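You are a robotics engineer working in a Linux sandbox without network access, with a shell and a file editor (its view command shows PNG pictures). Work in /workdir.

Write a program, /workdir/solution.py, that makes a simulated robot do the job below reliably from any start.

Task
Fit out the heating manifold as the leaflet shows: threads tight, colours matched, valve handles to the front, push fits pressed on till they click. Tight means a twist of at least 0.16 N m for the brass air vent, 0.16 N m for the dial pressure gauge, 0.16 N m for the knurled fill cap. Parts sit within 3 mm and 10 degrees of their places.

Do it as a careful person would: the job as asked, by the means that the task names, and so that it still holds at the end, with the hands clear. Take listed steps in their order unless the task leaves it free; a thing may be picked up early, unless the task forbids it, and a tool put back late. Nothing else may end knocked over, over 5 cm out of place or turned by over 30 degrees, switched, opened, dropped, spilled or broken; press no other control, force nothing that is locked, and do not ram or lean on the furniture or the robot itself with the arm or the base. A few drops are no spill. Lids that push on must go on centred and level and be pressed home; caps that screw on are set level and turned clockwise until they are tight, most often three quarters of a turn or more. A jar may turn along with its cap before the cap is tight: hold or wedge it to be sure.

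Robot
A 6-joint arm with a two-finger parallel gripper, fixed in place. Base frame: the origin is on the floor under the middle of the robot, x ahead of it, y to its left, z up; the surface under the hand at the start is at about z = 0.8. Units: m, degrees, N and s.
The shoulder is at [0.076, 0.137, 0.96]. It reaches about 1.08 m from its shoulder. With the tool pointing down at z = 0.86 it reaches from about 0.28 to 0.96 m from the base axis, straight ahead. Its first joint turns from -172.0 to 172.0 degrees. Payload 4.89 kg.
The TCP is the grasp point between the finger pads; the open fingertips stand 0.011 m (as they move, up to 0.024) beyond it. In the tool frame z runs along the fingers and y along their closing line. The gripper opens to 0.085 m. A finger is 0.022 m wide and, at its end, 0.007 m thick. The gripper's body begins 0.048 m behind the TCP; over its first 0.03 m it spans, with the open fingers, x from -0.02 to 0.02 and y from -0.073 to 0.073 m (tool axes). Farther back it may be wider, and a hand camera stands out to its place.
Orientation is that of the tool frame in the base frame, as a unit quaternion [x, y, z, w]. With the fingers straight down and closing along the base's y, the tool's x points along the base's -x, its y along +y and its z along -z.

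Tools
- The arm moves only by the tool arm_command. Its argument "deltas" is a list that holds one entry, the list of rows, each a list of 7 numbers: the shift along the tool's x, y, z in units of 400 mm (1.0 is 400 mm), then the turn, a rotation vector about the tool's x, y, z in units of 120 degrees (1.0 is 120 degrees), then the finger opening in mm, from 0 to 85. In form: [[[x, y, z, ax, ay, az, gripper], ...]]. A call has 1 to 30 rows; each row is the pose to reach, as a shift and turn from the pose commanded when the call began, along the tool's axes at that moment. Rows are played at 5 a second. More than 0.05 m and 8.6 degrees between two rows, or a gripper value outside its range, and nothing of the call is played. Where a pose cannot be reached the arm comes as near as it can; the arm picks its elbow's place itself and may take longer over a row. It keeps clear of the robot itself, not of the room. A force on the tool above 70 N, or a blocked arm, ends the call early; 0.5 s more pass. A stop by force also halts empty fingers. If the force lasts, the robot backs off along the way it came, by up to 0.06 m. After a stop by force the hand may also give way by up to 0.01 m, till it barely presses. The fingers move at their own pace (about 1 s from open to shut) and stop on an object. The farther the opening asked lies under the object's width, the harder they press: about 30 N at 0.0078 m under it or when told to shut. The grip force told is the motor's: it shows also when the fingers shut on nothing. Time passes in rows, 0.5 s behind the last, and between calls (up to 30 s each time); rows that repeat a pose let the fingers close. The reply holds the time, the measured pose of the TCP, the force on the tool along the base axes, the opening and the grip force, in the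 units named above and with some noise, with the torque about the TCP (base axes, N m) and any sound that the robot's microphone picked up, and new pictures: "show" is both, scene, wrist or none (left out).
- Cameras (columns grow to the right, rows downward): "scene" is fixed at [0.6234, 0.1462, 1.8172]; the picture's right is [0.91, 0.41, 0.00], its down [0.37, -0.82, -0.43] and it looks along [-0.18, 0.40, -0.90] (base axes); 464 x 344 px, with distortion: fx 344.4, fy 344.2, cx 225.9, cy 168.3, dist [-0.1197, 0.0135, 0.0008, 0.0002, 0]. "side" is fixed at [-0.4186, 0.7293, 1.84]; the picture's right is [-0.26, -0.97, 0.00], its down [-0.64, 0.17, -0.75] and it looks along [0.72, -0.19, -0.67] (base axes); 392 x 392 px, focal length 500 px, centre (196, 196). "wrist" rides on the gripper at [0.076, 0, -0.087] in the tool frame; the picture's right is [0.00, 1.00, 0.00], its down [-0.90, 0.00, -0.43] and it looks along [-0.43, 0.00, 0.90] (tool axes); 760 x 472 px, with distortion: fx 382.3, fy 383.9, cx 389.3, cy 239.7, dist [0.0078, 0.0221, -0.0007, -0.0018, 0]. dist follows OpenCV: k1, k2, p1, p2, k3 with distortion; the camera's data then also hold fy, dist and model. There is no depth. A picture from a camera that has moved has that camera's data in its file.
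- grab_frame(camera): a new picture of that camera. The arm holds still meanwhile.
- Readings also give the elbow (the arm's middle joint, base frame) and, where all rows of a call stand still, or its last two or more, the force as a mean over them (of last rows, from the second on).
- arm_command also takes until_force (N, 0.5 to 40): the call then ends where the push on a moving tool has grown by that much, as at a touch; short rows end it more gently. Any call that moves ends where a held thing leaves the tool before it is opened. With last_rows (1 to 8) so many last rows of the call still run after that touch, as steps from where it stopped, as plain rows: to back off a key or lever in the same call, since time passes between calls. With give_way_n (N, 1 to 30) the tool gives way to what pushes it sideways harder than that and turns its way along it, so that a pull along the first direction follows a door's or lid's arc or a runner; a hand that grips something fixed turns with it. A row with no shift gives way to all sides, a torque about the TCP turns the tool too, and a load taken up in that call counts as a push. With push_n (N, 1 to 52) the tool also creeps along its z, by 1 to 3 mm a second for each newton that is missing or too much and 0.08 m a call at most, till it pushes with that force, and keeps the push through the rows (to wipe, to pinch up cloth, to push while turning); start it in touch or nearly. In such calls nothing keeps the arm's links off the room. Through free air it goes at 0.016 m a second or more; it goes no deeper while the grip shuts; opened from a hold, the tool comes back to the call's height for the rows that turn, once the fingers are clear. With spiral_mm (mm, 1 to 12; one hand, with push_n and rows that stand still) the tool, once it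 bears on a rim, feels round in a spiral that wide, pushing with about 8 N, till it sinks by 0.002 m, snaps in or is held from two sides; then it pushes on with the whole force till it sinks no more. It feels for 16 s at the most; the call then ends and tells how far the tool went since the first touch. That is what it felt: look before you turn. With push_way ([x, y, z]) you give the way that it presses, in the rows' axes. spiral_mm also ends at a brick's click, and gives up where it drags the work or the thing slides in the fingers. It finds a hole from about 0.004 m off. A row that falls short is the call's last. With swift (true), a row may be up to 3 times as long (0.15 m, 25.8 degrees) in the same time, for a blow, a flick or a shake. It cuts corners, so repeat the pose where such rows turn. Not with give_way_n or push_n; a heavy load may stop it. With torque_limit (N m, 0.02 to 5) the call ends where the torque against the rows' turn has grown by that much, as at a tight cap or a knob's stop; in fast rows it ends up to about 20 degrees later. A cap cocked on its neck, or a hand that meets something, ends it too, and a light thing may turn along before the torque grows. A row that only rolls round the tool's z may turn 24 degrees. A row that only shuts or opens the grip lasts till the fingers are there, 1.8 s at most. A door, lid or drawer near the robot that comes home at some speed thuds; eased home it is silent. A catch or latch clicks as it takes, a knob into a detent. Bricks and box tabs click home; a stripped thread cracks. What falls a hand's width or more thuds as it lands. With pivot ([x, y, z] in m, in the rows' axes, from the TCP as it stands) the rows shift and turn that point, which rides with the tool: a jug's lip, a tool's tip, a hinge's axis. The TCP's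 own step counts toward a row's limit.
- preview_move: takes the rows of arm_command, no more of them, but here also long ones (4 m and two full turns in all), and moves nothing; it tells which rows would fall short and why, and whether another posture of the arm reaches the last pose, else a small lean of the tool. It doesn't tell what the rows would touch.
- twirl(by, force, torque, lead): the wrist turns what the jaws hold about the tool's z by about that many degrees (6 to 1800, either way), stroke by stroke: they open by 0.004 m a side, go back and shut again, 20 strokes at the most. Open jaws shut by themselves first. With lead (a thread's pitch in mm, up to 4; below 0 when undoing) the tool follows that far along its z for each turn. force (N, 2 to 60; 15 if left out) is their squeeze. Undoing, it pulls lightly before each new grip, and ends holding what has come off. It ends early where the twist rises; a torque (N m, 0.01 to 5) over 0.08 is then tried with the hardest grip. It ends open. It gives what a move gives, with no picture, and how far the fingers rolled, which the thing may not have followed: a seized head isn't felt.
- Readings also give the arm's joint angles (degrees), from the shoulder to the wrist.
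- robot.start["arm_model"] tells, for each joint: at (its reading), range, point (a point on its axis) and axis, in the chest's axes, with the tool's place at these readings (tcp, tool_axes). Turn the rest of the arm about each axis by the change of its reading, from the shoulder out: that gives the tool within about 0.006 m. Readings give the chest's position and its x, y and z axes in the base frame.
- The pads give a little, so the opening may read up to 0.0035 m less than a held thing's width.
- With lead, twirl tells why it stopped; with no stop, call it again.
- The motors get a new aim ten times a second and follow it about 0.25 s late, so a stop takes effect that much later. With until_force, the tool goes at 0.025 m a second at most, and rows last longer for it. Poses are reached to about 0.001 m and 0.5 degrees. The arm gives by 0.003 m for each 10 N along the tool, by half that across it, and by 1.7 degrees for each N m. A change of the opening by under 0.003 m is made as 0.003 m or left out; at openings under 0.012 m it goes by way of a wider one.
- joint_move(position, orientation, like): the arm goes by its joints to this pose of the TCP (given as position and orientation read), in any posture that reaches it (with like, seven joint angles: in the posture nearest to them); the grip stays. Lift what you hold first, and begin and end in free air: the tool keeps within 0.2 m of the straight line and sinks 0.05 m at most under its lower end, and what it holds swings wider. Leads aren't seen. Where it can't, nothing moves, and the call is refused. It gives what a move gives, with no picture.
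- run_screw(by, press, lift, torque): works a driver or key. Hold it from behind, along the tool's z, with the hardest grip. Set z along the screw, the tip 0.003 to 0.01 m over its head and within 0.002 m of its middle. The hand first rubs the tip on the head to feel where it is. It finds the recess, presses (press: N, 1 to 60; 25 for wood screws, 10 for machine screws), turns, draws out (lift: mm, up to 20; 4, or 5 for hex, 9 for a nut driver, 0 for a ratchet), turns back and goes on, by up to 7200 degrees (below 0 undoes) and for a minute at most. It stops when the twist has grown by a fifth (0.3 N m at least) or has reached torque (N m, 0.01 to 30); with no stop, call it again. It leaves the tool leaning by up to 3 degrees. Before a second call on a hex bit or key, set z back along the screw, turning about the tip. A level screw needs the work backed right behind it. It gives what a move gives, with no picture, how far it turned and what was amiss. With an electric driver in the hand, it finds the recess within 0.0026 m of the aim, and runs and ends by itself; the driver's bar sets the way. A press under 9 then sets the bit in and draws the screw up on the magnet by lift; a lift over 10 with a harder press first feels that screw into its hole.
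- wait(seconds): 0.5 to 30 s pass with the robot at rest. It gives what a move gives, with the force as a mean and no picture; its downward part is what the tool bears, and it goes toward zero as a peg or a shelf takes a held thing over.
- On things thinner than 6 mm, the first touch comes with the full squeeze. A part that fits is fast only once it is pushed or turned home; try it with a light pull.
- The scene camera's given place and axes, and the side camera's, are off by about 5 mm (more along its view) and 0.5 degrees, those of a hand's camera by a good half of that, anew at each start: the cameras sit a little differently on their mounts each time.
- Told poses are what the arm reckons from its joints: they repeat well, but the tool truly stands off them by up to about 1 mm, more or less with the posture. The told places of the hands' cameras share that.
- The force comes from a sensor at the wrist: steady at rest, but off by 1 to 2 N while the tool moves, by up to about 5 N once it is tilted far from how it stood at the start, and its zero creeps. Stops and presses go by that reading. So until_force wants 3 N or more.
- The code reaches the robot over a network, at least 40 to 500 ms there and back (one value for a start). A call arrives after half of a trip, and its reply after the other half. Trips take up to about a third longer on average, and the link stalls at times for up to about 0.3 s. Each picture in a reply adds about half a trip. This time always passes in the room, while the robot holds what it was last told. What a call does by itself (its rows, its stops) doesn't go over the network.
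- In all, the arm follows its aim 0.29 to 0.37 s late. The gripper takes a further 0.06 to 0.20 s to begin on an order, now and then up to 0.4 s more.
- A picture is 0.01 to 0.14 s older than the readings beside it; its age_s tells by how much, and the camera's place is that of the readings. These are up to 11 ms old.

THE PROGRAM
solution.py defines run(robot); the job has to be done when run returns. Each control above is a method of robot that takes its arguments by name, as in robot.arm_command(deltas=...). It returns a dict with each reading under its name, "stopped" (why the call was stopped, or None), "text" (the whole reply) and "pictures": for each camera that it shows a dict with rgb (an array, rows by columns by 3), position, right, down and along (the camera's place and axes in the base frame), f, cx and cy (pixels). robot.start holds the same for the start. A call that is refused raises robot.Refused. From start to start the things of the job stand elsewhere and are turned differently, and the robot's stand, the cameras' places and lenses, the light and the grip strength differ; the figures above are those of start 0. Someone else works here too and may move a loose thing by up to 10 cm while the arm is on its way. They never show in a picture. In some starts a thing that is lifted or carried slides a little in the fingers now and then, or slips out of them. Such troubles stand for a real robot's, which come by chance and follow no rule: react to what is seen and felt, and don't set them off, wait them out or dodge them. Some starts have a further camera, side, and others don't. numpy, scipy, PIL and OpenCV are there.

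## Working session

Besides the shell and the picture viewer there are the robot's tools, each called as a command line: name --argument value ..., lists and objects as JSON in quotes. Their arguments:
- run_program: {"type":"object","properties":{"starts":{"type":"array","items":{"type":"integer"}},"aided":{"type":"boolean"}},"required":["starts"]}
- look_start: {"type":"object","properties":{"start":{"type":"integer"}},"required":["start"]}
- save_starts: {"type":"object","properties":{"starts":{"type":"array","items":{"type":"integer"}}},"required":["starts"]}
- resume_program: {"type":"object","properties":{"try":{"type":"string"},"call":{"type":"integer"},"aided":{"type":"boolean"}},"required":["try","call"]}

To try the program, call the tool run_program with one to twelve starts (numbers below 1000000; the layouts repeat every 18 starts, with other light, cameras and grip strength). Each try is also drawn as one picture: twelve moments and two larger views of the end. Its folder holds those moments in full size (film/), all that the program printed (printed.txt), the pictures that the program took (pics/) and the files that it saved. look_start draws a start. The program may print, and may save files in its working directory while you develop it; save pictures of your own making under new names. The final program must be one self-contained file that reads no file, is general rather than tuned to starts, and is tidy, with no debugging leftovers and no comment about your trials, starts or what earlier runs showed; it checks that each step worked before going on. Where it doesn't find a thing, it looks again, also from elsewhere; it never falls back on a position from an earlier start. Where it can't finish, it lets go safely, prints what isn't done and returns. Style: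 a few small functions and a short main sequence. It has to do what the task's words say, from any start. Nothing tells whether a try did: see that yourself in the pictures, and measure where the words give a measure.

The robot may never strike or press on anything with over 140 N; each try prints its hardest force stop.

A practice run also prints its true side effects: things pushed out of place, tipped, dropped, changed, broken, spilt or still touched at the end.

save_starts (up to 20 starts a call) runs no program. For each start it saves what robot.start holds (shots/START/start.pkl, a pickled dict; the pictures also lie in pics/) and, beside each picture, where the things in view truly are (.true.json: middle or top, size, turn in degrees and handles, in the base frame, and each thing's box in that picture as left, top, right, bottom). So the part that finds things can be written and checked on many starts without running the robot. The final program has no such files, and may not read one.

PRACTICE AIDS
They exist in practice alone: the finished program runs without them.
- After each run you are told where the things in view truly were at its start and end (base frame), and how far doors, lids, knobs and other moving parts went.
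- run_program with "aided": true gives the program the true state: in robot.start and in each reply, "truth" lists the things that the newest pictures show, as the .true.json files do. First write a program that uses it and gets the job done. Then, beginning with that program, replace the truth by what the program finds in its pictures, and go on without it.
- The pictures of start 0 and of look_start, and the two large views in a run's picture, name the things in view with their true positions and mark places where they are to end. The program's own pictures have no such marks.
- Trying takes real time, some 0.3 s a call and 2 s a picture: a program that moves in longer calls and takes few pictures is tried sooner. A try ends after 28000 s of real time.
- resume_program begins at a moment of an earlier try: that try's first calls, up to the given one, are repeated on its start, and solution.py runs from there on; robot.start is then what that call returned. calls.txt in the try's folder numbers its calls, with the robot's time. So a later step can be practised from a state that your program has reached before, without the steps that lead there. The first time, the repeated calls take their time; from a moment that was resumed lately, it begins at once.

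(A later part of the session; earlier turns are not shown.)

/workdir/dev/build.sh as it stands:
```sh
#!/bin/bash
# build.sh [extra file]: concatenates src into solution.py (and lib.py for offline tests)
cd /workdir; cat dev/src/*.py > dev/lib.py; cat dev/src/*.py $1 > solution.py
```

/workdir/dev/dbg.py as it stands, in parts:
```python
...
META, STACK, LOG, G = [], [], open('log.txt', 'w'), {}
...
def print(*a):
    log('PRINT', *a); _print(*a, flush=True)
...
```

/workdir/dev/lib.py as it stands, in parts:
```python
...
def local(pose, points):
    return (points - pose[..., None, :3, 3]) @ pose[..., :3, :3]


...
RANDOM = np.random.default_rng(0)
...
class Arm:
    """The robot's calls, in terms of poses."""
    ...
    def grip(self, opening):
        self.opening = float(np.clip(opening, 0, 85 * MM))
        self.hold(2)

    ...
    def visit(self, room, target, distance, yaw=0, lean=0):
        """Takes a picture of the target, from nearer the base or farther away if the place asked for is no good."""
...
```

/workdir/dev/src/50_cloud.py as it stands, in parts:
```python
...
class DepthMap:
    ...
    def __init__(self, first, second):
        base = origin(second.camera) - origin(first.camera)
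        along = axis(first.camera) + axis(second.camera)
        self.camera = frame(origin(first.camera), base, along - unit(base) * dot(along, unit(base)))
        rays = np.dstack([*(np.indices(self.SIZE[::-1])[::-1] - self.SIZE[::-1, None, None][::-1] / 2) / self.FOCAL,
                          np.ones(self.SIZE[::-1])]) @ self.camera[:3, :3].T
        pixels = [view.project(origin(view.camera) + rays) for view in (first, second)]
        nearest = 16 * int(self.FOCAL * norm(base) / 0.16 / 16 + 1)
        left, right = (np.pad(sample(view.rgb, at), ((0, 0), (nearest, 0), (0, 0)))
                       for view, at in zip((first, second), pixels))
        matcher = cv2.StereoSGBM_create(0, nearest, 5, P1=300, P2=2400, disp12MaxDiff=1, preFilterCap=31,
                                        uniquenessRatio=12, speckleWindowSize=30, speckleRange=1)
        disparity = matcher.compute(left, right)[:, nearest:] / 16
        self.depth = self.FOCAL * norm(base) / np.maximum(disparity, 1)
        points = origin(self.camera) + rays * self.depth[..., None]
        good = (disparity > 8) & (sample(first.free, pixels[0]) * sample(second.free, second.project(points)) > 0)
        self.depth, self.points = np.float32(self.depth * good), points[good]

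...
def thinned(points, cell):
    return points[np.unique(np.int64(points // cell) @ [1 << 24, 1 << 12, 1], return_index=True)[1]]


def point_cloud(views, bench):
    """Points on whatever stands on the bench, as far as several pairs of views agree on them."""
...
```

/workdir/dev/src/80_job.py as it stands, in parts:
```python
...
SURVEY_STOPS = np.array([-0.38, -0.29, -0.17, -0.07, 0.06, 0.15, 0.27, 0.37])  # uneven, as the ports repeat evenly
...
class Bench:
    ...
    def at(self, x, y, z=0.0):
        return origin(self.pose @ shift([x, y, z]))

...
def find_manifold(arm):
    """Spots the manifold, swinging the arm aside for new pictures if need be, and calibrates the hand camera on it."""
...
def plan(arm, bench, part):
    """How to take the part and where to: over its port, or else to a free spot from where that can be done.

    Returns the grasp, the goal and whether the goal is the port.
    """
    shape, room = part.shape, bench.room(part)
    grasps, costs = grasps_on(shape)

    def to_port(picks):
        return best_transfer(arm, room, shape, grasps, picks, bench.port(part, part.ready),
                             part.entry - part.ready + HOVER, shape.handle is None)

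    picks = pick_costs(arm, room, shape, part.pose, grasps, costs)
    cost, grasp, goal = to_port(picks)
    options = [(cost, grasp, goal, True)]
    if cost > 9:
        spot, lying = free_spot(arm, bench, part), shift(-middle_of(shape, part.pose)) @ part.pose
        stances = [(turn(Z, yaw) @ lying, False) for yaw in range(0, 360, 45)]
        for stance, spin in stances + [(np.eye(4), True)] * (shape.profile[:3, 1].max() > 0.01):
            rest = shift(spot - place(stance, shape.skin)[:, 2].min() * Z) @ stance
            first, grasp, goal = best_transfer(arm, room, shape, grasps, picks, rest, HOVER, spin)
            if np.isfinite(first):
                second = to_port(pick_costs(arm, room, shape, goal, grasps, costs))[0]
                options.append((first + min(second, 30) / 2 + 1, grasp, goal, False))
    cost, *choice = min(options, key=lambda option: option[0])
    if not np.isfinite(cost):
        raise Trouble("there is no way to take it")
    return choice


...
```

View /workdir/v/a.png

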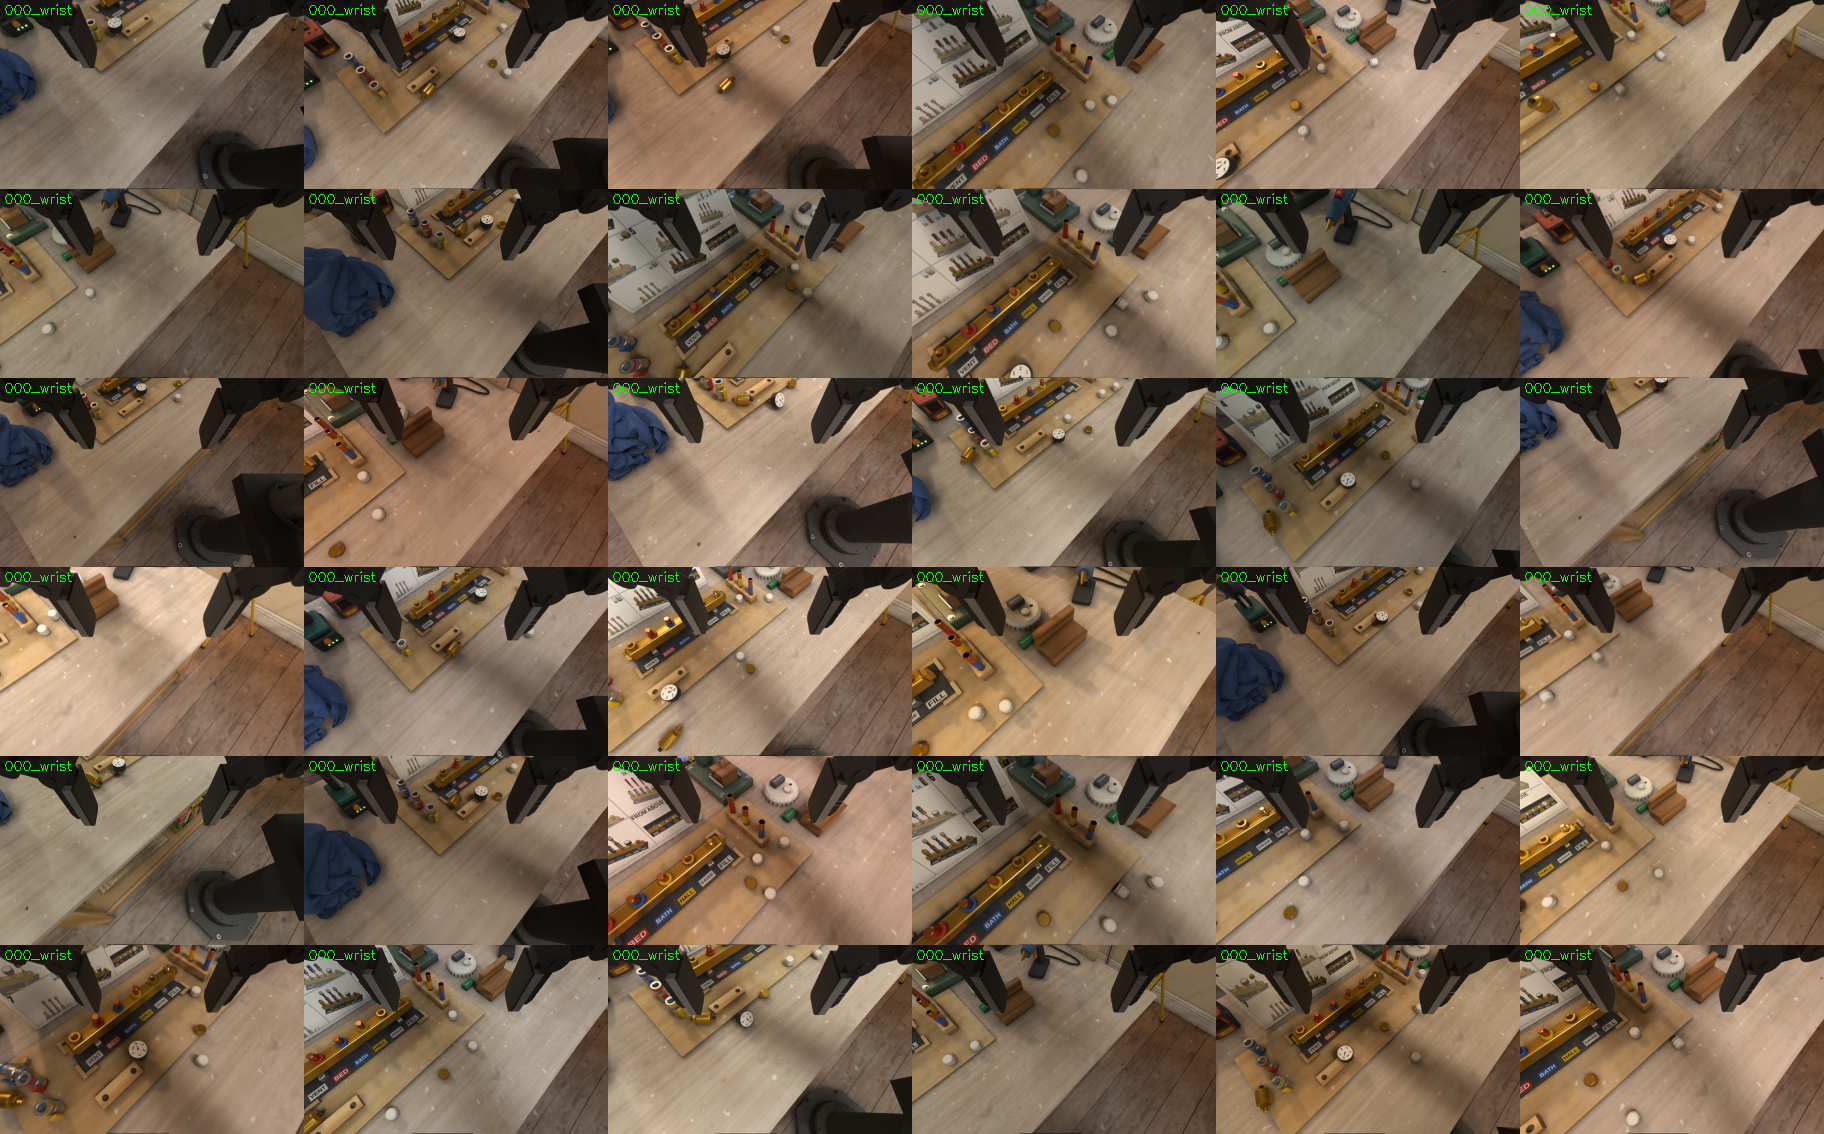

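```bash
cd /workdir; cat > dev/collect.py <<'E'

def run(robot):
    try:
        arm = Arm(robot); STACK.append('cal')
        bench = find_manifold(arm); G['bench'] = bench
        STACK.append('survey')
        arm.grip(0)
        room, stops = bench.room(), SURVEY_STOPS + RANDOM.uniform(-0.02, 0.02)
        views = [view for x in stops for view in arm.visit(room, bench.at(x, -0.1), 0.46, 0, 14)]
        views += [view for x in stops[::-1] for view in arm.visit(room, bench.at(x, 0.03, 0.06), 0.47, 0, -14)]
        things = {(t['name'], tuple(np.round(t['centre'], 2))): t for m in META for t in m['truth']}
        pickle.dump((bench.pose, list(things.values())), open('things.pkl', 'wb'))
        pickle.dump((bench.pose, arm.mount), open('cal.pkl', 'wb'))
        bench.clutter = point_cloud(views, bench.pose); del views
        arm.grip(0.085)
        T = [t for t in things.values() if any(k in t['name'] for k in ('vent', 'gauge', 'cap', 'valve', 'tail'))]
        for t in sorted(T, key=lambda t: -local(bench.pose, np.array([t['centre']]))[0, 0]):
            STACK.append(t['name'])
            for yaw in (-50, 50): arm.visit(bench.room(), np.array(t['centre']), 0.2, yaw)
    except Exception: print(traceback.format_exc()[-600:])
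E
python - <<'E'
import re
p='dev/src/50_cloud.py'; s=open(p).read()
s=s.replace("self.depth, self.points = np.float32(self.depth * good), points[good]","self.depth, self.points = np.float32(self.depth * good), thinned(points[good], 0.003)")
open(p,'w').write(s)
p='dev/src/80_job.py'; s=open(p).read()
s=s.replace("* (shape.profile[:3, 1].max() > 0.01):","* int(shape.profile[:3, 1].max() > 0.01):")
open(p,'w').write(s)
E
cat dev/dbg.py dev/collect.py > v/tmp.py; dev/build.sh v/tmp.py; python -c "import solution"; rm -f log.txt
```

```text
(no output)
```

run_program --starts '[36,38,39,28,34,31,32,42,41,53]' --aided true

```text
start 36: the program ran to its end; ended at 206 s after 96 calls; force stops 0; side effects: none; picture: runs/012_start36/film.png
truly, at the start (base frame, m): brass air vent middle [0.393, 0.853, 0.825], turned -135.0 degrees; dial pressure gauge middle [0.38, 0.672, 0.831], turned 82.0 degrees; knurled fill cap middle [0.592, 0.42, 0.817], turned -166.0 degrees; red push fit valve middle [0.408, 0.779, 0.839], turned -45.0 degrees; blue push fit valve middle [0.457, 0.828, 0.839], turned -45.0 degrees; yellow push fit valve middle [0.358, 0.729, 0.839], turned -45.0 degrees; red banded pipe tail middle [0.817, 0.456, 0.854], turned -45.0 degrees; blue banded pipe tail middle [0.739, 0.379, 0.854], turned -45.0 degrees; yellow banded pipe tail middle [0.778, 0.418, 0.854], turned -45.0 degrees; white push fit cap middle [0.419, 0.367, 0.813], turned -158.0 degrees; white push fit cap middle [0.776, 0.319, 0.822], turned -143.0 degrees; white push fit cap middle [0.722, 0.332, 0.822], turned 134.0 degrees; oak moulding middle [0.82, 0.198, 0.84], turned -45.0 degrees
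truly, at the end (base frame, m): brass air vent middle [0.393, 0.853, 0.825], turned -135.0 degrees; dial pressure gauge middle [0.38, 0.672, 0.831], turned 82.0 degrees; knurled fill cap middle [0.592, 0.42, 0.817], turned -166.0 degrees; red push fit valve middle [0.408, 0.779, 0.839], turned -45.0 degrees; blue push fit valve middle [0.457, 0.828, 0.839], turned -45.0 degrees; yellow push fit valve middle [0.358, 0.729, 0.839], turned -45.0 degrees; red banded pipe tail middle [0.817, 0.456, 0.854], turned -45.0 degrees; blue banded pipe tail middle [0.739, 0.379, 0.854], turned -45.0 degrees; yellow banded pipe tail middle [0.778, 0.418, 0.854], turned -45.0 degrees; white push fit cap middle [0.419, 0.367, 0.813], turned -158.0 degrees; white push fit cap middle [0.776, 0.319, 0.822], turned -143.0 degrees; white push fit cap middle [0.722, 0.332, 0.822], turned 134.0 degrees; drill driver chuck middle [0.337, 0.917, 1.007], turned to -0.0 degrees (shut 0.0, open 360.0); drill driver battery release button middle [0.385, 0.966, 0.838], slid to -0.0 (shut 0.0, open 0.004); drill driver trigger middle [0.404, 0.984, 0.959], slid to -0.0 (shut 0.0, open 0.008); drill driver middle [0.413, 0.994, 0.944], turned 135.0 degrees
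truly, parts that move: arbor press ram slides from 0 (shut) to 40 (open) mm: -0 at the start, -0 to -0 on the way, -0 at the end; drill driver chuck turns from 0 (shut) to 360 (open) degrees: -0 at the start, -0 to -0 on the way, -0 at the end; drill driver trigger slides from 0 (shut) to 8 (open) mm: -0 at the start, -0 to -0 on the way, -0 at the end; drill driver battery release button slides from 0 (shut) to 4 (open) mm: -0 at the start, -0 to -0 on the way, -0 at the end; arbor press lever turns from 0 (shut) to 100 (open) degrees: -0 at the start, -0 to -0 on the way, -0 at the end; glue gun switch turns from -8 (shut) to 8 (open) degrees: -8 at the start, -8 to -8 on the way, -8 at the end; smoke detector test button slides from 0 (shut) to 4 (open) mm: -0 at the start, -0 to -0 on the way, -0 at the end; drill driver direction switch slides from 0 (shut) to 8 (open) mm: 0 at the start, 0 to 0 on the way, 0 at the end

start 38: the program ran to its end; ended at 232 s after 96 calls; force stops 0; side effects: none; picture: runs/012_start38/film.png
truly, at the start (base frame, m): brass air vent middle [0.305, 0.531, 0.816], turned 51.0 degrees; dial pressure gauge middle [0.408, 0.544, 0.831], turned 83.0 degrees; knurled fill cap middle [0.492, 0.339, 0.808], turned 43.0 degrees; red push fit valve middle [0.443, 0.743, 0.839], turned -45.0 degrees; blue push fit valve middle [0.493, 0.793, 0.839], turned -45.0 degrees; yellow push fit valve middle [0.394, 0.694, 0.839], turned -45.0 degrees; red banded pipe tail middle [0.852, 0.421, 0.854], turned -45.0 degrees; blue banded pipe tail middle [0.774, 0.343, 0.854], turned -45.0 degrees; yellow banded pipe tail middle [0.813, 0.382, 0.854], turned -45.0 degrees; white push fit cap middle [0.529, 0.37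, 0.813], turned -160.0 degrees; white push fit cap middle [0.767, 0.385, 0.822], turned 142.0 degrees; white push fit cap middle [0.773, 0.274, 0.822], turned 38.0 degrees
truly, at the end (base frame, m): brass air vent middle [0.305, 0.531, 0.816], turned 51.0 degrees; dial pressure gauge middle [0.408, 0.544, 0.831], turned 83.0 degrees; knurled fill cap middle [0.492, 0.339, 0.808], turned 43.0 degrees; red push fit valve middle [0.443, 0.743, 0.839], turned -45.0 degrees; blue push fit valve middle [0.493, 0.793, 0.839], turned -45.0 degrees; yellow push fit valve middle [0.394, 0.694, 0.839], turned -45.0 degrees; red banded pipe tail middle [0.852, 0.421, 0.854], turned -45.0 degrees; blue banded pipe tail middle [0.774, 0.343, 0.854], turned -45.0 degrees; yellow banded pipe tail middle [0.813, 0.382, 0.854], turned -45.0 degrees; white push fit cap middle [0.529, 0.37, 0.813], turned -160.0 degrees; white push fit cap middle [0.767, 0.385, 0.822], turned 142.0 degrees; white push fit cap middle [0.773, 0.274, 0.822], turned 38.0 degrees; drill driver chuck middle [0.373, 0.882, 1.007], turned to -0.0 degrees (shut 0.0, open 360.0); drill driver battery release button middle [0.421, 0.93, 0.838], slid to -0.0 (shut 0.0, open 0.004); drill driver middle [0.449, 0.958, 0.944], turned 135.0 degrees; laser level switch middle [0.594, 0.947, 0.888], turned to -8.0 degrees (shut -8.0, open 8.0)
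truly, parts that move: drill driver chuck turns from 0 (shut) to 360 (open) degrees: -0 at the start, -0 to -0 on the way, -0 at the end; arbor press ram slides from 0 (shut) to 40 (open) mm: -0 at the start, -0 to -0 on the way, -0 at the end; drill driver battery release button slides from 0 (shut) to 4 (open) mm: -0 at the start, -0 to -0 on the way, -0 at the end; arbor press lever turns from 0 (shut) to 100 (open) degrees: -0 at the start, -0 to -0 on the way, -0 at the end; glue gun switch turns from -8 (shut) to 8 (open) degrees: -8 at the start, -8 to -8 on the way, -8 at the end; smoke detector test button slides from 0 (shut) to 4 (open) mm: -0 at the start, -0 to -0 on the way, -0 at the end; drill driver trigger slides from 0 (shut) to 8 (open) mm: -0 at the start, -0 to -0 on the way, -0 at the end; drill driver direction switch slides from 0 (shut) to 8 (open) mm: 0 at the start, 0 to 0 on the way, 0 at the end

start 39: the program ran to its end; ended at 221 s after 96 calls; force stops 0; side effects: none; picture: runs/012_start39/film.png
truly, at the start (base frame, m): brass air vent middle [0.244, 0.371, 0.816], turned -133.0 degrees; dial pressure gauge middle [0.212, 0.549, 0.822], turned -42.0 degrees; knurled fill cap middle [0.509, 0.396, 0.817], turned -29.0 degrees; red push fit valve middle [0.321, 0.693, 0.822], turned 22.0 degrees; blue push fit valve middle [0.386, 0.757, 0.839], turned -45.0 degrees; yellow push fit valve middle [0.288, 0.658, 0.839], turned -45.0 degrees; red banded pipe tail middle [0.746, 0.386, 0.854], turned -45.0 degrees; blue banded pipe tail middle [0.668, 0.308, 0.854], turned -45.0 degrees; yellow banded pipe tail middle [0.707, 0.347, 0.854], turned -45.0 degrees; white push fit cap middle [0.412, 0.333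, 0.813], turned -6.0 degrees; white push fit cap middle [0.574, 0.303, 0.822], turned -45.0 degrees; white push fit cap middle [0.587, 0.245, 0.822], turned -9.0 degrees; oak moulding middle [0.749, 0.128, 0.84], turned -45.0 degrees; green block battery middle [0.757, 0.22, 0.808], turned -45.0 degrees; smoke detector test button middle [0.833, 0.225, 0.834], slid to -0.0 (shut 0.0, open 0.004); grey block battery middle [0.863, 0.255, 0.839], turned -45.0 degrees
truly, at the end (base frame, m): brass air vent middle [0.244, 0.371, 0.816], turned -133.0 degrees; dial pressure gauge middle [0.212, 0.549, 0.822], turned -42.0 degrees; knurled fill cap middle [0.509, 0.396, 0.817], turned -29.0 degrees; red push fit valve middle [0.321, 0.693, 0.822], turned 22.0 degrees; blue push fit valve middle [0.386, 0.757, 0.839], turned -45.0 degrees; yellow push fit valve middle [0.288, 0.658, 0.839], turned -45.0 degrees; red banded pipe tail middle [0.746, 0.386, 0.854], turned -45.0 degrees; blue banded pipe tail middle [0.668, 0.308, 0.854], turned -45.0 degrees; yellow banded pipe tail middle [0.707, 0.347, 0.854], turned -45.0 degrees; white push fit cap middle [0.412, 0.333, 0.813], turned -6.0 degrees; white push fit cap middle [0.574, 0.303, 0.822], turned -45.0 degrees; white push fit cap middle [0.587, 0.245, 0.822], turned -9.0 degrees; drill driver chuck middle [0.266, 0.847, 1.007], turned to -0.0 degrees (shut 0.0, open 360.0); drill driver battery release button middle [0.315, 0.895, 0.838], slid to -0.0 (shut 0.0, open 0.004); drill driver middle [0.343, 0.923, 0.944], turned 135.0 degrees; heating manifold middle [0.527, 0.527, 0.851], turned -45.0 degrees
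truly, parts that move: smoke detector test button slides from 0 (shut) to 4 (open) mm: -0 at the start, -0 to -0 on the way, -0 at the end; arbor press ram slides from 0 (shut) to 40 (open) mm: -0 at the start, -0 to -0 on the way, -0 at the end; drill driver chuck turns from 0 (shut) to 360 (open) degrees: -0 at the start, -0 to -0 on the way, -0 at the end; drill driver battery release button slides from 0 (shut) to 4 (open) mm: -0 at the start, -0 to -0 on the way, -0 at the end; arbor press lever turns from 0 (shut) to 100 (open) degrees: -0 at the start, -0 to -0 on the way, -0 at the end; glue gun switch turns from -8 (shut) to 8 (open) degrees: -8 at the start, -8 to -8 on the way, -8 at the end; drill driver trigger slides from 0 (shut) to 8 (open) mm: -0 at the start, -0 to -0 on the way, -0 at the end; drill driver direction switch slides from 0 (shut) to 8 (open) mm: 0 at the start, 0 to 0 on the way, 0 at the end

start 28: the program ran to its end; ended at 204 s after 96 calls; force stops 0; side effects: none; picture: runs/012_start28/film.png
truly, at the start (base frame, m): brass air vent middle [0.166, 0.59, 0.816], turned -149.0 degrees; dial pressure gauge middle [0.274, 0.928, 0.822], turned -131.0 degrees; knurled fill cap middle [0.351, 0.44, 0.808], turned 37.0 degrees; red push fit valve middle [0.302, 0.814, 0.839], turned -45.0 degrees; blue push fit valve middle [0.351, 0.864, 0.839], turned -45.0 degrees; yellow push fit valve middle [0.252, 0.764, 0.839], turned -45.0 degrees; red banded pipe tail middle [0.71, 0.492, 0.854], turned -45.0 degrees; blue banded pipe tail middle [0.633, 0.414, 0.854], turned -45.0 degrees; yellow banded pipe tail middle [0.672, 0.453, 0.854], turned -45.0 degrees; white push fit cap middle [0.422, 0.417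, 0.813], turned -51.0 degrees; white push fit cap middle [0.553, 0.432, 0.822], turned -148.0 degrees; white push fit cap middle [0.582, 0.325, 0.822], turned -83.0 degrees; oak moulding middle [0.714, 0.234, 0.84], turned -45.0 degrees; glue gun switch middle [0.897, 0.163, 0.949], turned to -8.0 degrees (shut -8.0, open 8.0); glue gun trigger middle [0.881, 0.168, 0.885], slid to -0.0 (shut 0.0, open 0.012); glue gun middle [0.871, 0.17, 0.873], turned -105.0 degrees
truly, at the end (base frame, m): brass air vent middle [0.166, 0.59, 0.816], turned -149.0 degrees; dial pressure gauge middle [0.274, 0.928, 0.822], turned -131.0 degrees; knurled fill cap middle [0.351, 0.44, 0.808], turned 37.0 degrees; red push fit valve middle [0.302, 0.814, 0.839], turned -45.0 degrees; blue push fit valve middle [0.351, 0.864, 0.839], turned -45.0 degrees; yellow push fit valve middle [0.252, 0.764, 0.839], turned -45.0 degrees; red banded pipe tail middle [0.71, 0.492, 0.854], turned -45.0 degrees; blue banded pipe tail middle [0.633, 0.414, 0.854], turned -45.0 degrees; yellow banded pipe tail middle [0.672, 0.453, 0.854], turned -45.0 degrees; white push fit cap middle [0.422, 0.417, 0.813], turned -51.0 degrees; white push fit cap middle [0.553, 0.432, 0.822], turned -148.0 degrees; white push fit cap middle [0.582, 0.325, 0.822], turned -83.0 degrees; drill driver chuck middle [0.231, 0.953, 1.007], turned to -0.0 degrees (shut 0.0, open 360.0); drill driver battery release button middle [0.279, 1.001, 0.838], slid to -0.0 (shut 0.0, open 0.004); drill driver middle [0.307, 1.029, 0.944], turned 135.0 degrees; drill driver direction switch middle [0.322, 1.038, 0.974], slid to 0.0 (shut 0.0, open 0.008)
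truly, parts that move: glue gun switch turns from -8 (shut) to 8 (open) degrees: -8 at the start, -8 to -8 on the way, -8 at the end; glue gun trigger slides from 0 (shut) to 12 (open) mm: -0 at the start, -0 to -0 on the way, -0 at the end; arbor press ram slides from 0 (shut) to 40 (open) mm: -0 at the start, -0 to -0 on the way, -0 at the end; drill driver chuck turns from 0 (shut) to 360 (open) degrees: -0 at the start, -0 to -0 on the way, -0 at the end; drill driver direction switch slides from 0 (shut) to 8 (open) mm: 0 at the start, 0 to 0 on the way, 0 at the end; drill driver battery release button slides from 0 (shut) to 4 (open) mm: -0 at the start, -0 to -0 on the way, -0 at the end; arbor press lever turns from 0 (shut) to 100 (open) degrees: -0 at the start, -0 to -0 on the way, -0 at the end; smoke detector test button slides from 0 (shut) to 4 (open) mm: -0 at the start, -0 to -0 on the way, -0 at the end

start 34: the program ran to its end; ended at 206 s after 96 calls; force stops 0; side effects: none; picture: runs/012_start34/film.png
truly, at the start (base frame, m): brass air vent middle [0.224, 0.744, 0.825], turned 27.0 degrees; dial pressure gauge middle [0.332, 0.545, 0.833], turned -45.0 degrees; knurled fill cap middle [0.433, 0.43, 0.817], turned -130.0 degrees; red push fit valve middle [0.302, 0.743, 0.839], turned -45.0 degrees; blue push fit valve middle [0.351, 0.793, 0.839], turned -45.0 degrees; yellow push fit valve middle [0.252, 0.694, 0.839], turned -45.0 degrees; red banded pipe tail middle [0.71, 0.421, 0.854], turned -45.0 degrees; blue banded pipe tail middle [0.633, 0.343, 0.854], turned -45.0 degrees; yellow banded pipe tail middle [0.672, 0.382, 0.854], turned -45.0 degrees; white push fit cap middle [0.334, 0.346,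 0.813], turned -126.0 degrees; white push fit cap middle [0.498, 0.313, 0.822], turned -71.0 degrees; white push fit cap middle [0.657, 0.281, 0.822], turned -65.0 degrees; heating manifold middle [0.491, 0.562, 0.851], turned -45.0 degrees; drill driver chuck middle [0.231, 0.882, 1.007], turned to -0.0 degrees (shut 0.0, open 360.0); manifold kit board middle [0.466, 0.538, 0.819], turned -45.0 degrees
truly, at the end (base frame, m): brass air vent middle [0.224, 0.744, 0.825], turned 27.0 degrees; dial pressure gauge middle [0.332, 0.545, 0.833], turned -45.0 degrees; knurled fill cap middle [0.433, 0.43, 0.817], turned -130.0 degrees; red push fit valve middle [0.302, 0.743, 0.839], turned -45.0 degrees; blue push fit valve middle [0.351, 0.793, 0.839], turned -45.0 degrees; yellow push fit valve middle [0.252, 0.694, 0.839], turned -45.0 degrees; red banded pipe tail middle [0.71, 0.421, 0.854], turned -45.0 degrees; blue banded pipe tail middle [0.633, 0.343, 0.854], turned -45.0 degrees; yellow banded pipe tail middle [0.672, 0.382, 0.854], turned -45.0 degrees; white push fit cap middle [0.334, 0.346, 0.813], turned -126.0 degrees; white push fit cap middle [0.498, 0.313, 0.822], turned -71.0 degrees; white push fit cap middle [0.657, 0.281, 0.822], turned -65.0 degrees; drill driver chuck middle [0.231, 0.882, 1.007], turned to -0.0 degrees (shut 0.0, open 360.0); drill driver battery release button middle [0.279, 0.93, 0.838], slid to -0.0 (shut 0.0, open 0.004); drill driver trigger middle [0.298, 0.949, 0.959], slid to -0.0 (shut 0.0, open 0.008); drill driver middle [0.307, 0.958, 0.944], turned 135.0 degrees
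truly, parts that move: drill driver chuck turns from 0 (shut) to 360 (open) degrees: -0 at the start, -0 to -0 on the way, -0 at the end; arbor press ram slides from 0 (shut) to 40 (open) mm: -0 at the start, -0 to -0 on the way, -0 at the end; drill driver trigger slides from 0 (shut) to 8 (open) mm: -0 at the start, -0 to -0 on the way, -0 at the end; arbor press lever turns from 0 (shut) to 100 (open) degrees: -0 at the start, -0 to -0 on the way, -0 at the end; glue gun switch turns from -8 (shut) to 8 (open) degrees: -8 at the start, -8 to -8 on the way, -8 at the end; smoke detector test button slides from 0 (shut) to 4 (open) mm: -0 at the start, -0 to -0 on the way, -0 at the end; drill driver direction switch slides from 0 (shut) to 8 (open) mm: 0 at the start, 0 to 0 on the way, 0 at the end; fluted dowel slides from 0 (shut) to 25 (open) mm: 0 at the start, 0 to 0 on the way, 0 at the end

start 31: the program ran to its end; ended at 208 s after 96 calls; force stops 0; side effects: none; picture: runs/012_start31/film.png
truly, at the start (base frame, m): brass air vent middle [0.367, 0.627, 0.825], turned -42.0 degrees; dial pressure gauge middle [0.277, 0.687, 0.831], turned -90.0 degrees; knurled fill cap middle [0.477, 0.334, 0.808], turned 149.0 degrees; red push fit valve middle [0.372, 0.743, 0.839], turned -45.0 degrees; blue push fit valve middle [0.422, 0.793, 0.839], turned -45.0 degrees; yellow push fit valve middle [0.356, 0.693, 0.822], turned 143.0 degrees; red banded pipe tail middle [0.781, 0.421, 0.854], turned -45.0 degrees; blue banded pipe tail middle [0.703, 0.343, 0.854], turned -45.0 degrees; yellow banded pipe tail middle [0.742, 0.382, 0.854], turned -45.0 degrees; white push fit cap middle [0.384, 0.453, 0.813], turned -125.0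 degrees; white push fit cap middle [0.554, 0.255, 0.813], turned -96.0 degrees; white push fit cap middle [0.651, 0.311, 0.822], turned 132.0 degrees; oak moulding middle [0.785, 0.163, 0.84], turned -45.0 degrees; green block battery middle [0.792, 0.255, 0.808], turned -45.0 degrees; glue gun switch middle [0.968, 0.092, 0.949], turned to -8.0 degrees (shut -8.0, open 8.0)
truly, at the end (base frame, m): brass air vent middle [0.367, 0.627, 0.825], turned -42.0 degrees; dial pressure gauge middle [0.277, 0.687, 0.831], turned -90.0 degrees; knurled fill cap middle [0.477, 0.334, 0.808], turned 149.0 degrees; red push fit valve middle [0.372, 0.743, 0.839], turned -45.0 degrees; blue push fit valve middle [0.422, 0.793, 0.839], turned -45.0 degrees; yellow push fit valve middle [0.356, 0.693, 0.822], turned 143.0 degrees; red banded pipe tail middle [0.781, 0.421, 0.854], turned -45.0 degrees; blue banded pipe tail middle [0.703, 0.343, 0.854], turned -45.0 degrees; yellow banded pipe tail middle [0.742, 0.382, 0.854], turned -45.0 degrees; white push fit cap middle [0.384, 0.453, 0.813], turned -125.0 degrees; white push fit cap middle [0.554, 0.255, 0.813], turned -96.0 degrees; white push fit cap middle [0.651, 0.311, 0.822], turned 132.0 degrees; drill driver chuck middle [0.302, 0.882, 1.007], turned to -0.0 degrees (shut 0.0, open 360.0); drill driver battery release button middle [0.35, 0.93, 0.838], slid to -0.0 (shut 0.0, open 0.004); drill driver middle [0.378, 0.958, 0.944], turned 135.0 degrees; drill driver direction switch middle [0.393, 0.967, 0.974], slid to 0.0 (shut 0.0, open 0.008)
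truly, parts that move: glue gun switch turns from -8 (shut) to 8 (open) degrees: -8 at the start, -8 to -8 on the way, -8 at the end; arbor press ram slides from 0 (shut) to 40 (open) mm: -0 at the start, -0 to -0 on the way, -0 at the end; drill driver chuck turns from 0 (shut) to 360 (open) degrees: -0 at the start, -0 to -0 on the way, -0 at the end; drill driver direction switch slides from 0 (shut) to 8 (open) mm: 0 at the start, 0 to 0 on the way, 0 at the end; drill driver battery release button slides from 0 (shut) to 4 (open) mm: -0 at the start, -0 to -0 on the way, -0 at the end; arbor press lever turns from 0 (shut) to 100 (open) degrees: -0 at the start, -0 to -0 on the way, -0 at the end; smoke detector test button slides from 0 (shut) to 4 (open) mm: -0 at the start, -0 to -0 on the way, -0 at the end; drill driver trigger slides from 0 (shut) to 8 (open) mm: -0 at the start, -0 to -0 on the way, -0 at the end

start 32: the program ran to its end; ended at 233 s after 96 calls; force stops 0; side effects: none; picture: runs/012_start32/film.png
truly, at the start (base frame, m): brass air vent middle [0.307, 0.63, 0.825], turned -88.0 degrees; dial pressure gauge middle [0.312, 0.528, 0.817], turned 32.0 degrees; knurled fill cap middle [0.398, 0.465, 0.813], turned -14.0 degrees; red push fit valve middle [0.372, 0.743, 0.839], turned -45.0 degrees; blue push fit valve middle [0.422, 0.793, 0.839], turned -45.0 degrees; yellow push fit valve middle [0.323, 0.694, 0.839], turned -45.0 degrees; red banded pipe tail middle [0.781, 0.421, 0.854], turned -45.0 degrees; blue banded pipe tail middle [0.703, 0.343, 0.854], turned -45.0 degrees; yellow banded pipe tail middle [0.742, 0.382, 0.854], turned -45.0 degrees; white push fit cap middle [0.524, 0.383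, 0.822], turned -89.0 degrees; white push fit cap middle [0.626, 0.365, 0.822], turned 40.0 degrees; white push fit cap middle [0.571, 0.279, 0.812], turned -59.0 degrees; drill driver chuck middle [0.302, 0.882, 1.007], turned to -0.0 degrees (shut 0.0, open 360.0)
truly, at the end (base frame, m): brass air vent middle [0.307, 0.63, 0.825], turned -88.0 degrees; dial pressure gauge middle [0.312, 0.528, 0.817], turned 32.0 degrees; knurled fill cap middle [0.398, 0.465, 0.813], turned -14.0 degrees; red push fit valve middle [0.372, 0.743, 0.839], turned -45.0 degrees; blue push fit valve middle [0.422, 0.793, 0.839], turned -45.0 degrees; yellow push fit valve middle [0.323, 0.694, 0.839], turned -45.0 degrees; red banded pipe tail middle [0.781, 0.421, 0.854], turned -45.0 degrees; blue banded pipe tail middle [0.703, 0.343, 0.854], turned -45.0 degrees; yellow banded pipe tail middle [0.742, 0.382, 0.854], turned -45.0 degrees; white push fit cap middle [0.524, 0.383, 0.822], turned -89.0 degrees; white push fit cap middle [0.626, 0.365, 0.822], turned 40.0 degrees; white push fit cap middle [0.571, 0.279, 0.812], turned -59.0 degrees; drill driver chuck middle [0.302, 0.882, 1.007], turned to -0.0 degrees (shut 0.0, open 360.0); drill driver trigger middle [0.369, 0.949, 0.959], slid to -0.0 (shut 0.0, open 0.008); drill driver middle [0.378, 0.958, 0.944], turned 135.0 degrees; drill driver battery release button middle [0.35, 0.93, 0.838], slid to -0.0 (shut 0.0, open 0.004)
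truly, parts that move: drill driver chuck turns from 0 (shut) to 360 (open) degrees: -0 at the start, -0 to -0 on the way, -0 at the end; arbor press ram slides from 0 (shut) to 40 (open) mm: -0 at the start, -0 to -0 on the way, -0 at the end; drill driver trigger slides from 0 (shut) to 8 (open) mm: -0 at the start, -0 to -0 on the way, -0 at the end; arbor press lever turns from 0 (shut) to 100 (open) degrees: -0 at the start, -0 to -0 on the way, -0 at the end; glue gun switch turns from -8 (shut) to 8 (open) degrees: -8 at the start, -8 to -8 on the way, -8 at the end; smoke detector test button slides from 0 (shut) to 4 (open) mm: -0 at the start, -0 to -0 on the way, -0 at the end; drill driver direction switch slides from 0 (shut) to 8 (open) mm: 0 at the start, 0 to 0 on the way, 0 at the end; fluted dowel slides from 0 (shut) to 25 (open) mm: 0 at the start, 0 to 0 on the way, 0 at the end

start 42: the program ran to its end; ended at 206 s after 96 calls; force stops 0; side effects: none; picture: runs/012_start42/film.png
truly, at the start (base frame, m): brass air vent middle [0.283, 0.68, 0.825], turned -106.0 degrees; dial pressure gauge middle [0.334, 0.603, 0.822], turned -69.0 degrees; knurled fill cap middle [0.539, 0.47, 0.817], turned 77.0 degrees; red push fit valve middle [0.372, 0.814, 0.839], turned -45.0 degrees; blue push fit valve middle [0.422, 0.864, 0.839], turned -45.0 degrees; yellow push fit valve middle [0.323, 0.765, 0.839], turned -45.0 degrees; red banded pipe tail middle [0.781, 0.492, 0.854], turned -45.0 degrees; blue banded pipe tail middle [0.703, 0.414, 0.854], turned -45.0 degrees; yellow banded pipe tail middle [0.742, 0.453, 0.854], turned -45.0 degrees; white push fit cap middle [0.454, 0.43, 0.813], turned 43.0 degrees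; white push fit cap middle [0.545, 0.323, 0.813], turned -93.0 degrees; white push fit cap middle [0.648, 0.228, 0.813], turned 19.0 degrees
truly, at the end (base frame, m): brass air vent middle [0.283, 0.68, 0.825], turned -106.0 degrees; dial pressure gauge middle [0.334, 0.603, 0.822], turned -69.0 degrees; knurled fill cap middle [0.539, 0.47, 0.817], turned 77.0 degrees; red push fit valve middle [0.372, 0.814, 0.839], turned -45.0 degrees; blue push fit valve middle [0.422, 0.864, 0.839], turned -45.0 degrees; yellow push fit valve middle [0.323, 0.765, 0.839], turned -45.0 degrees; red banded pipe tail middle [0.781, 0.492, 0.854], turned -45.0 degrees; blue banded pipe tail middle [0.703, 0.414, 0.854], turned -45.0 degrees; yellow banded pipe tail middle [0.742, 0.453, 0.854], turned -45.0 degrees; white push fit cap middle [0.454, 0.43, 0.813], turned 43.0 degrees; white push fit cap middle [0.545, 0.323, 0.813], turned -93.0 degrees; white push fit cap middle [0.648, 0.228, 0.813], turned 19.0 degrees; drill driver chuck middle [0.302, 0.953, 1.007], turned to -0.0 degrees (shut 0.0, open 360.0); drill driver trigger middle [0.369, 1.02, 0.959], slid to -0.0 (shut 0.0, open 0.008); heating manifold middle [0.562, 0.633, 0.851], turned -45.0 degrees; drill driver middle [0.378, 1.029, 0.944], turned 135.0 degrees
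truly, parts that move: arbor press ram slides from 0 (shut) to 40 (open) mm: -0 at the start, -0 to -0 on the way, -0 at the end; drill driver chuck turns from 0 (shut) to 360 (open) degrees: -0 at the start, -0 to -0 on the way, -0 at the end; drill driver trigger slides from 0 (shut) to 8 (open) mm: -0 at the start, -0 to -0 on the way, -0 at the end; arbor press lever turns from 0 (shut) to 100 (open) degrees: -0 at the start, -0 to -0 on the way, -0 at the end; glue gun switch turns from -8 (shut) to 8 (open) degrees: -8 at the start, -8 to -8 on the way, -8 at the end; smoke detector test button slides from 0 (shut) to 4 (open) mm: -0 at the start, -0 to -0 on the way, -0 at the end; drill driver direction switch slides from 0 (shut) to 8 (open) mm: 0 at the start, 0 to 0 on the way, 0 at the end; fluted dowel slides from 0 (shut) to 25 (open) mm: 0 at the start, 0 to 0 on the way, 0 at the end

start 41: the program ran to its end; ended at 224 s after 96 calls; force stops 0; side effects: none; picture: runs/012_start41/film.png
truly, at the start (base frame, m): brass air vent middle [0.509, 0.579, 0.844], turned -145.0 degrees; dial pressure gauge middle [0.358, 0.746, 0.831], turned 168.0 degrees; knurled fill cap middle [0.572, 0.476, 0.817], turned -157.0 degrees; red push fit valve middle [0.478, 0.779, 0.839], turned -45.0 degrees; blue push fit valve middle [0.528, 0.828, 0.839], turned -45.0 degrees; yellow push fit valve middle [0.429, 0.729, 0.839], turned -45.0 degrees; red banded pipe tail middle [0.887, 0.456, 0.854], turned -45.0 degrees; blue banded pipe tail middle [0.809, 0.379, 0.854], turned -45.0 degrees; yellow banded pipe tail middle [0.848, 0.418, 0.854], turned -45.0 degrees; white push fit cap middle [0.569, 0.405, 0.812], turned 135.0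 degrees; white push fit cap middle [0.759, 0.391, 0.822], turned 0.0 degrees; white push fit cap middle [0.688, 0.293, 0.812], turned -48.0 degrees
truly, at the end (base frame, m): brass air vent middle [0.509, 0.579, 0.844], turned -145.0 degrees; dial pressure gauge middle [0.358, 0.746, 0.831], turned 168.0 degrees; knurled fill cap middle [0.572, 0.476, 0.817], turned -157.0 degrees; red push fit valve middle [0.478, 0.779, 0.839], turned -45.0 degrees; blue push fit valve middle [0.528, 0.828, 0.839], turned -45.0 degrees; yellow push fit valve middle [0.429, 0.729, 0.839], turned -45.0 degrees; red banded pipe tail middle [0.887, 0.456, 0.854], turned -45.0 degrees; blue banded pipe tail middle [0.809, 0.379, 0.854], turned -45.0 degrees; yellow banded pipe tail middle [0.848, 0.418, 0.854], turned -45.0 degrees; white push fit cap middle [0.569, 0.405, 0.812], turned 135.0 degrees; white push fit cap middle [0.759, 0.391, 0.822], turned 0.0 degrees; white push fit cap middle [0.688, 0.293, 0.812], turned -48.0 degrees; drill driver chuck middle [0.408, 0.917, 1.007], turned to -0.0 degrees (shut 0.0, open 360.0); drill driver battery release button middle [0.456, 0.966, 0.838], slid to -0.0 (shut 0.0, open 0.004); blue crew t-shirt middle [0.266, 0.992, 0.845], its own corners (two of the hem, then the upper outer ends) [[0.195, 0.911, 0.808], [0.269, 1.004, 0.801], [0.239, 0.873, 0.801], [0.172, 0.983, 0.801]], the middle of its top edge [0.378, 1.06, 0.803], 11% lying open; drill driver middle [0.484, 0.994, 0.944], turned 135.0 degrees
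truly, parts that move: arbor press ram slides from 0 (shut) to 40 (open) mm: -0 at the start, -0 to -0 on the way, -0 at the end; drill driver chuck turns from 0 (shut) to 360 (open) degrees: -0 at the start, -0 to -0 on the way, -0 at the end; drill driver battery release button slides from 0 (shut) to 4 (open) mm: -0 at the start, -0 to -0 on the way, -0 at the end; smoke detector test button slides from 0 (shut) to 4 (open) mm: -0 at the start, -0 to -0 on the way, -0 at the end; glue gun switch turns from -8 (shut) to 8 (open) degrees: -8 at the start, -8 to -8 on the way, -8 at the end; drill driver trigger slides from 0 (shut) to 8 (open) mm: -0 at the start, -0 to -0 on the way, -0 at the end; drill driver direction switch slides from 0 (shut) to 8 (open) mm: 0 at the start, 0 to 0 on the way, 0 at the end; fluted dowel slides from 0 (shut) to 25 (open) mm: 0 at the start, 0 to 0 on the way, 0 at the end

start 53: the program ran to its end; ended at 207 s after 96 calls; force stops 0; side effects: none; picture: runs/012_start53/film.png
truly, at the start (base frame, m): brass air vent middle [0.352, 0.862, 0.825], turned 38.0 degrees; dial pressure gauge middle [0.33, 0.6, 0.822], turned 137.0 degrees; knurled fill cap middle [0.494, 0.522, 0.817], turned -48.0 degrees; red push fit valve middle [0.373, 0.814, 0.839], turned -45.0 degrees; blue push fit valve middle [0.422, 0.863, 0.839], turned -45.0 degrees; yellow push fit valve middle [0.323, 0.764, 0.839], turned -45.0 degrees; red banded pipe tail middle [0.781, 0.491, 0.854], turned -45.0 degrees; blue banded pipe tail middle [0.704, 0.414, 0.854], turned -45.0 degrees; yellow banded pipe tail middle [0.742, 0.453, 0.854], turned -45.0 degrees; white push fit cap middle [0.417, 0.418, 0.813], turned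 -6.0 degrees; white push fit cap middle [0.612, 0.432, 0.822], turned -81.0 degrees; white push fit cap middle [0.588, 0.321, 0.812], turned 127.0 degrees; manifold kit board middle [0.537, 0.608, 0.819], turned -45.0 degrees; heating manifold middle [0.562, 0.633, 0.851], turned -45.0 degrees; oak moulding middle [0.785, 0.233, 0.84], turned -45.0 degrees; green block battery middle [0.792, 0.325, 0.808], turned -45.0 degrees
truly, at the end (base frame, m): brass air vent middle [0.352, 0.862, 0.825], turned 38.0 degrees; dial pressure gauge middle [0.33, 0.6, 0.822], turned 137.0 degrees; knurled fill cap middle [0.494, 0.522, 0.817], turned -48.0 degrees; red push fit valve middle [0.373, 0.814, 0.839], turned -45.0 degrees; blue push fit valve middle [0.422, 0.863, 0.839], turned -45.0 degrees; yellow push fit valve middle [0.323, 0.764, 0.839], turned -45.0 degrees; red banded pipe tail middle [0.781, 0.491, 0.854], turned -45.0 degrees; blue banded pipe tail middle [0.704, 0.414, 0.854], turned -45.0 degrees; yellow banded pipe tail middle [0.742, 0.453, 0.854], turned -45.0 degrees; white push fit cap middle [0.417, 0.418, 0.813], turned -6.0 degrees; white push fit cap middle [0.612, 0.432, 0.822], turned -81.0 degrees; white push fit cap middle [0.588, 0.321, 0.812], turned 127.0 degrees; drill driver chuck middle [0.302, 0.953, 1.007], turned to -0.0 degrees (shut 0.0, open 360.0); drill driver battery release button middle [0.35, 1.001, 0.838], slid to -0.0 (shut 0.0, open 0.004); drill driver middle [0.378, 1.029, 0.944], turned 135.0 degrees; drill driver battery middle [0.392, 1.043, 0.826], turned 135.0 degrees
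truly, parts that move: drill driver chuck turns from 0 (shut) to 360 (open) degrees: -0 at the start, -0 to -0 on the way, -0 at the end; arbor press ram slides from 0 (shut) to 40 (open) mm: -0 at the start, -0 to -0 on the way, -0 at the end; drill driver battery release button slides from 0 (shut) to 4 (open) mm: -0 at the start, -0 to -0 on the way, -0 at the end; arbor press lever turns from 0 (shut) to 100 (open) degrees: -0 at the start, -0 to -0 on the way, -0 at the end; glue gun switch turns from -8 (shut) to 8 (open) degrees: -8 at the start, -8 to -8 on the way, -8 at the end; smoke detector test button slides from 0 (shut) to 4 (open) mm: -0 at the start, -0 to -0 on the way, -0 at the end; drill driver trigger slides from 0 (shut) to 8 (open) mm: -0 at the start, -0 to -0 on the way, -0 at the end; drill driver direction switch slides from 0 (shut) to 8 (open) mm: 0 at the start, 0 to 0 on the way, 0 at the end
```

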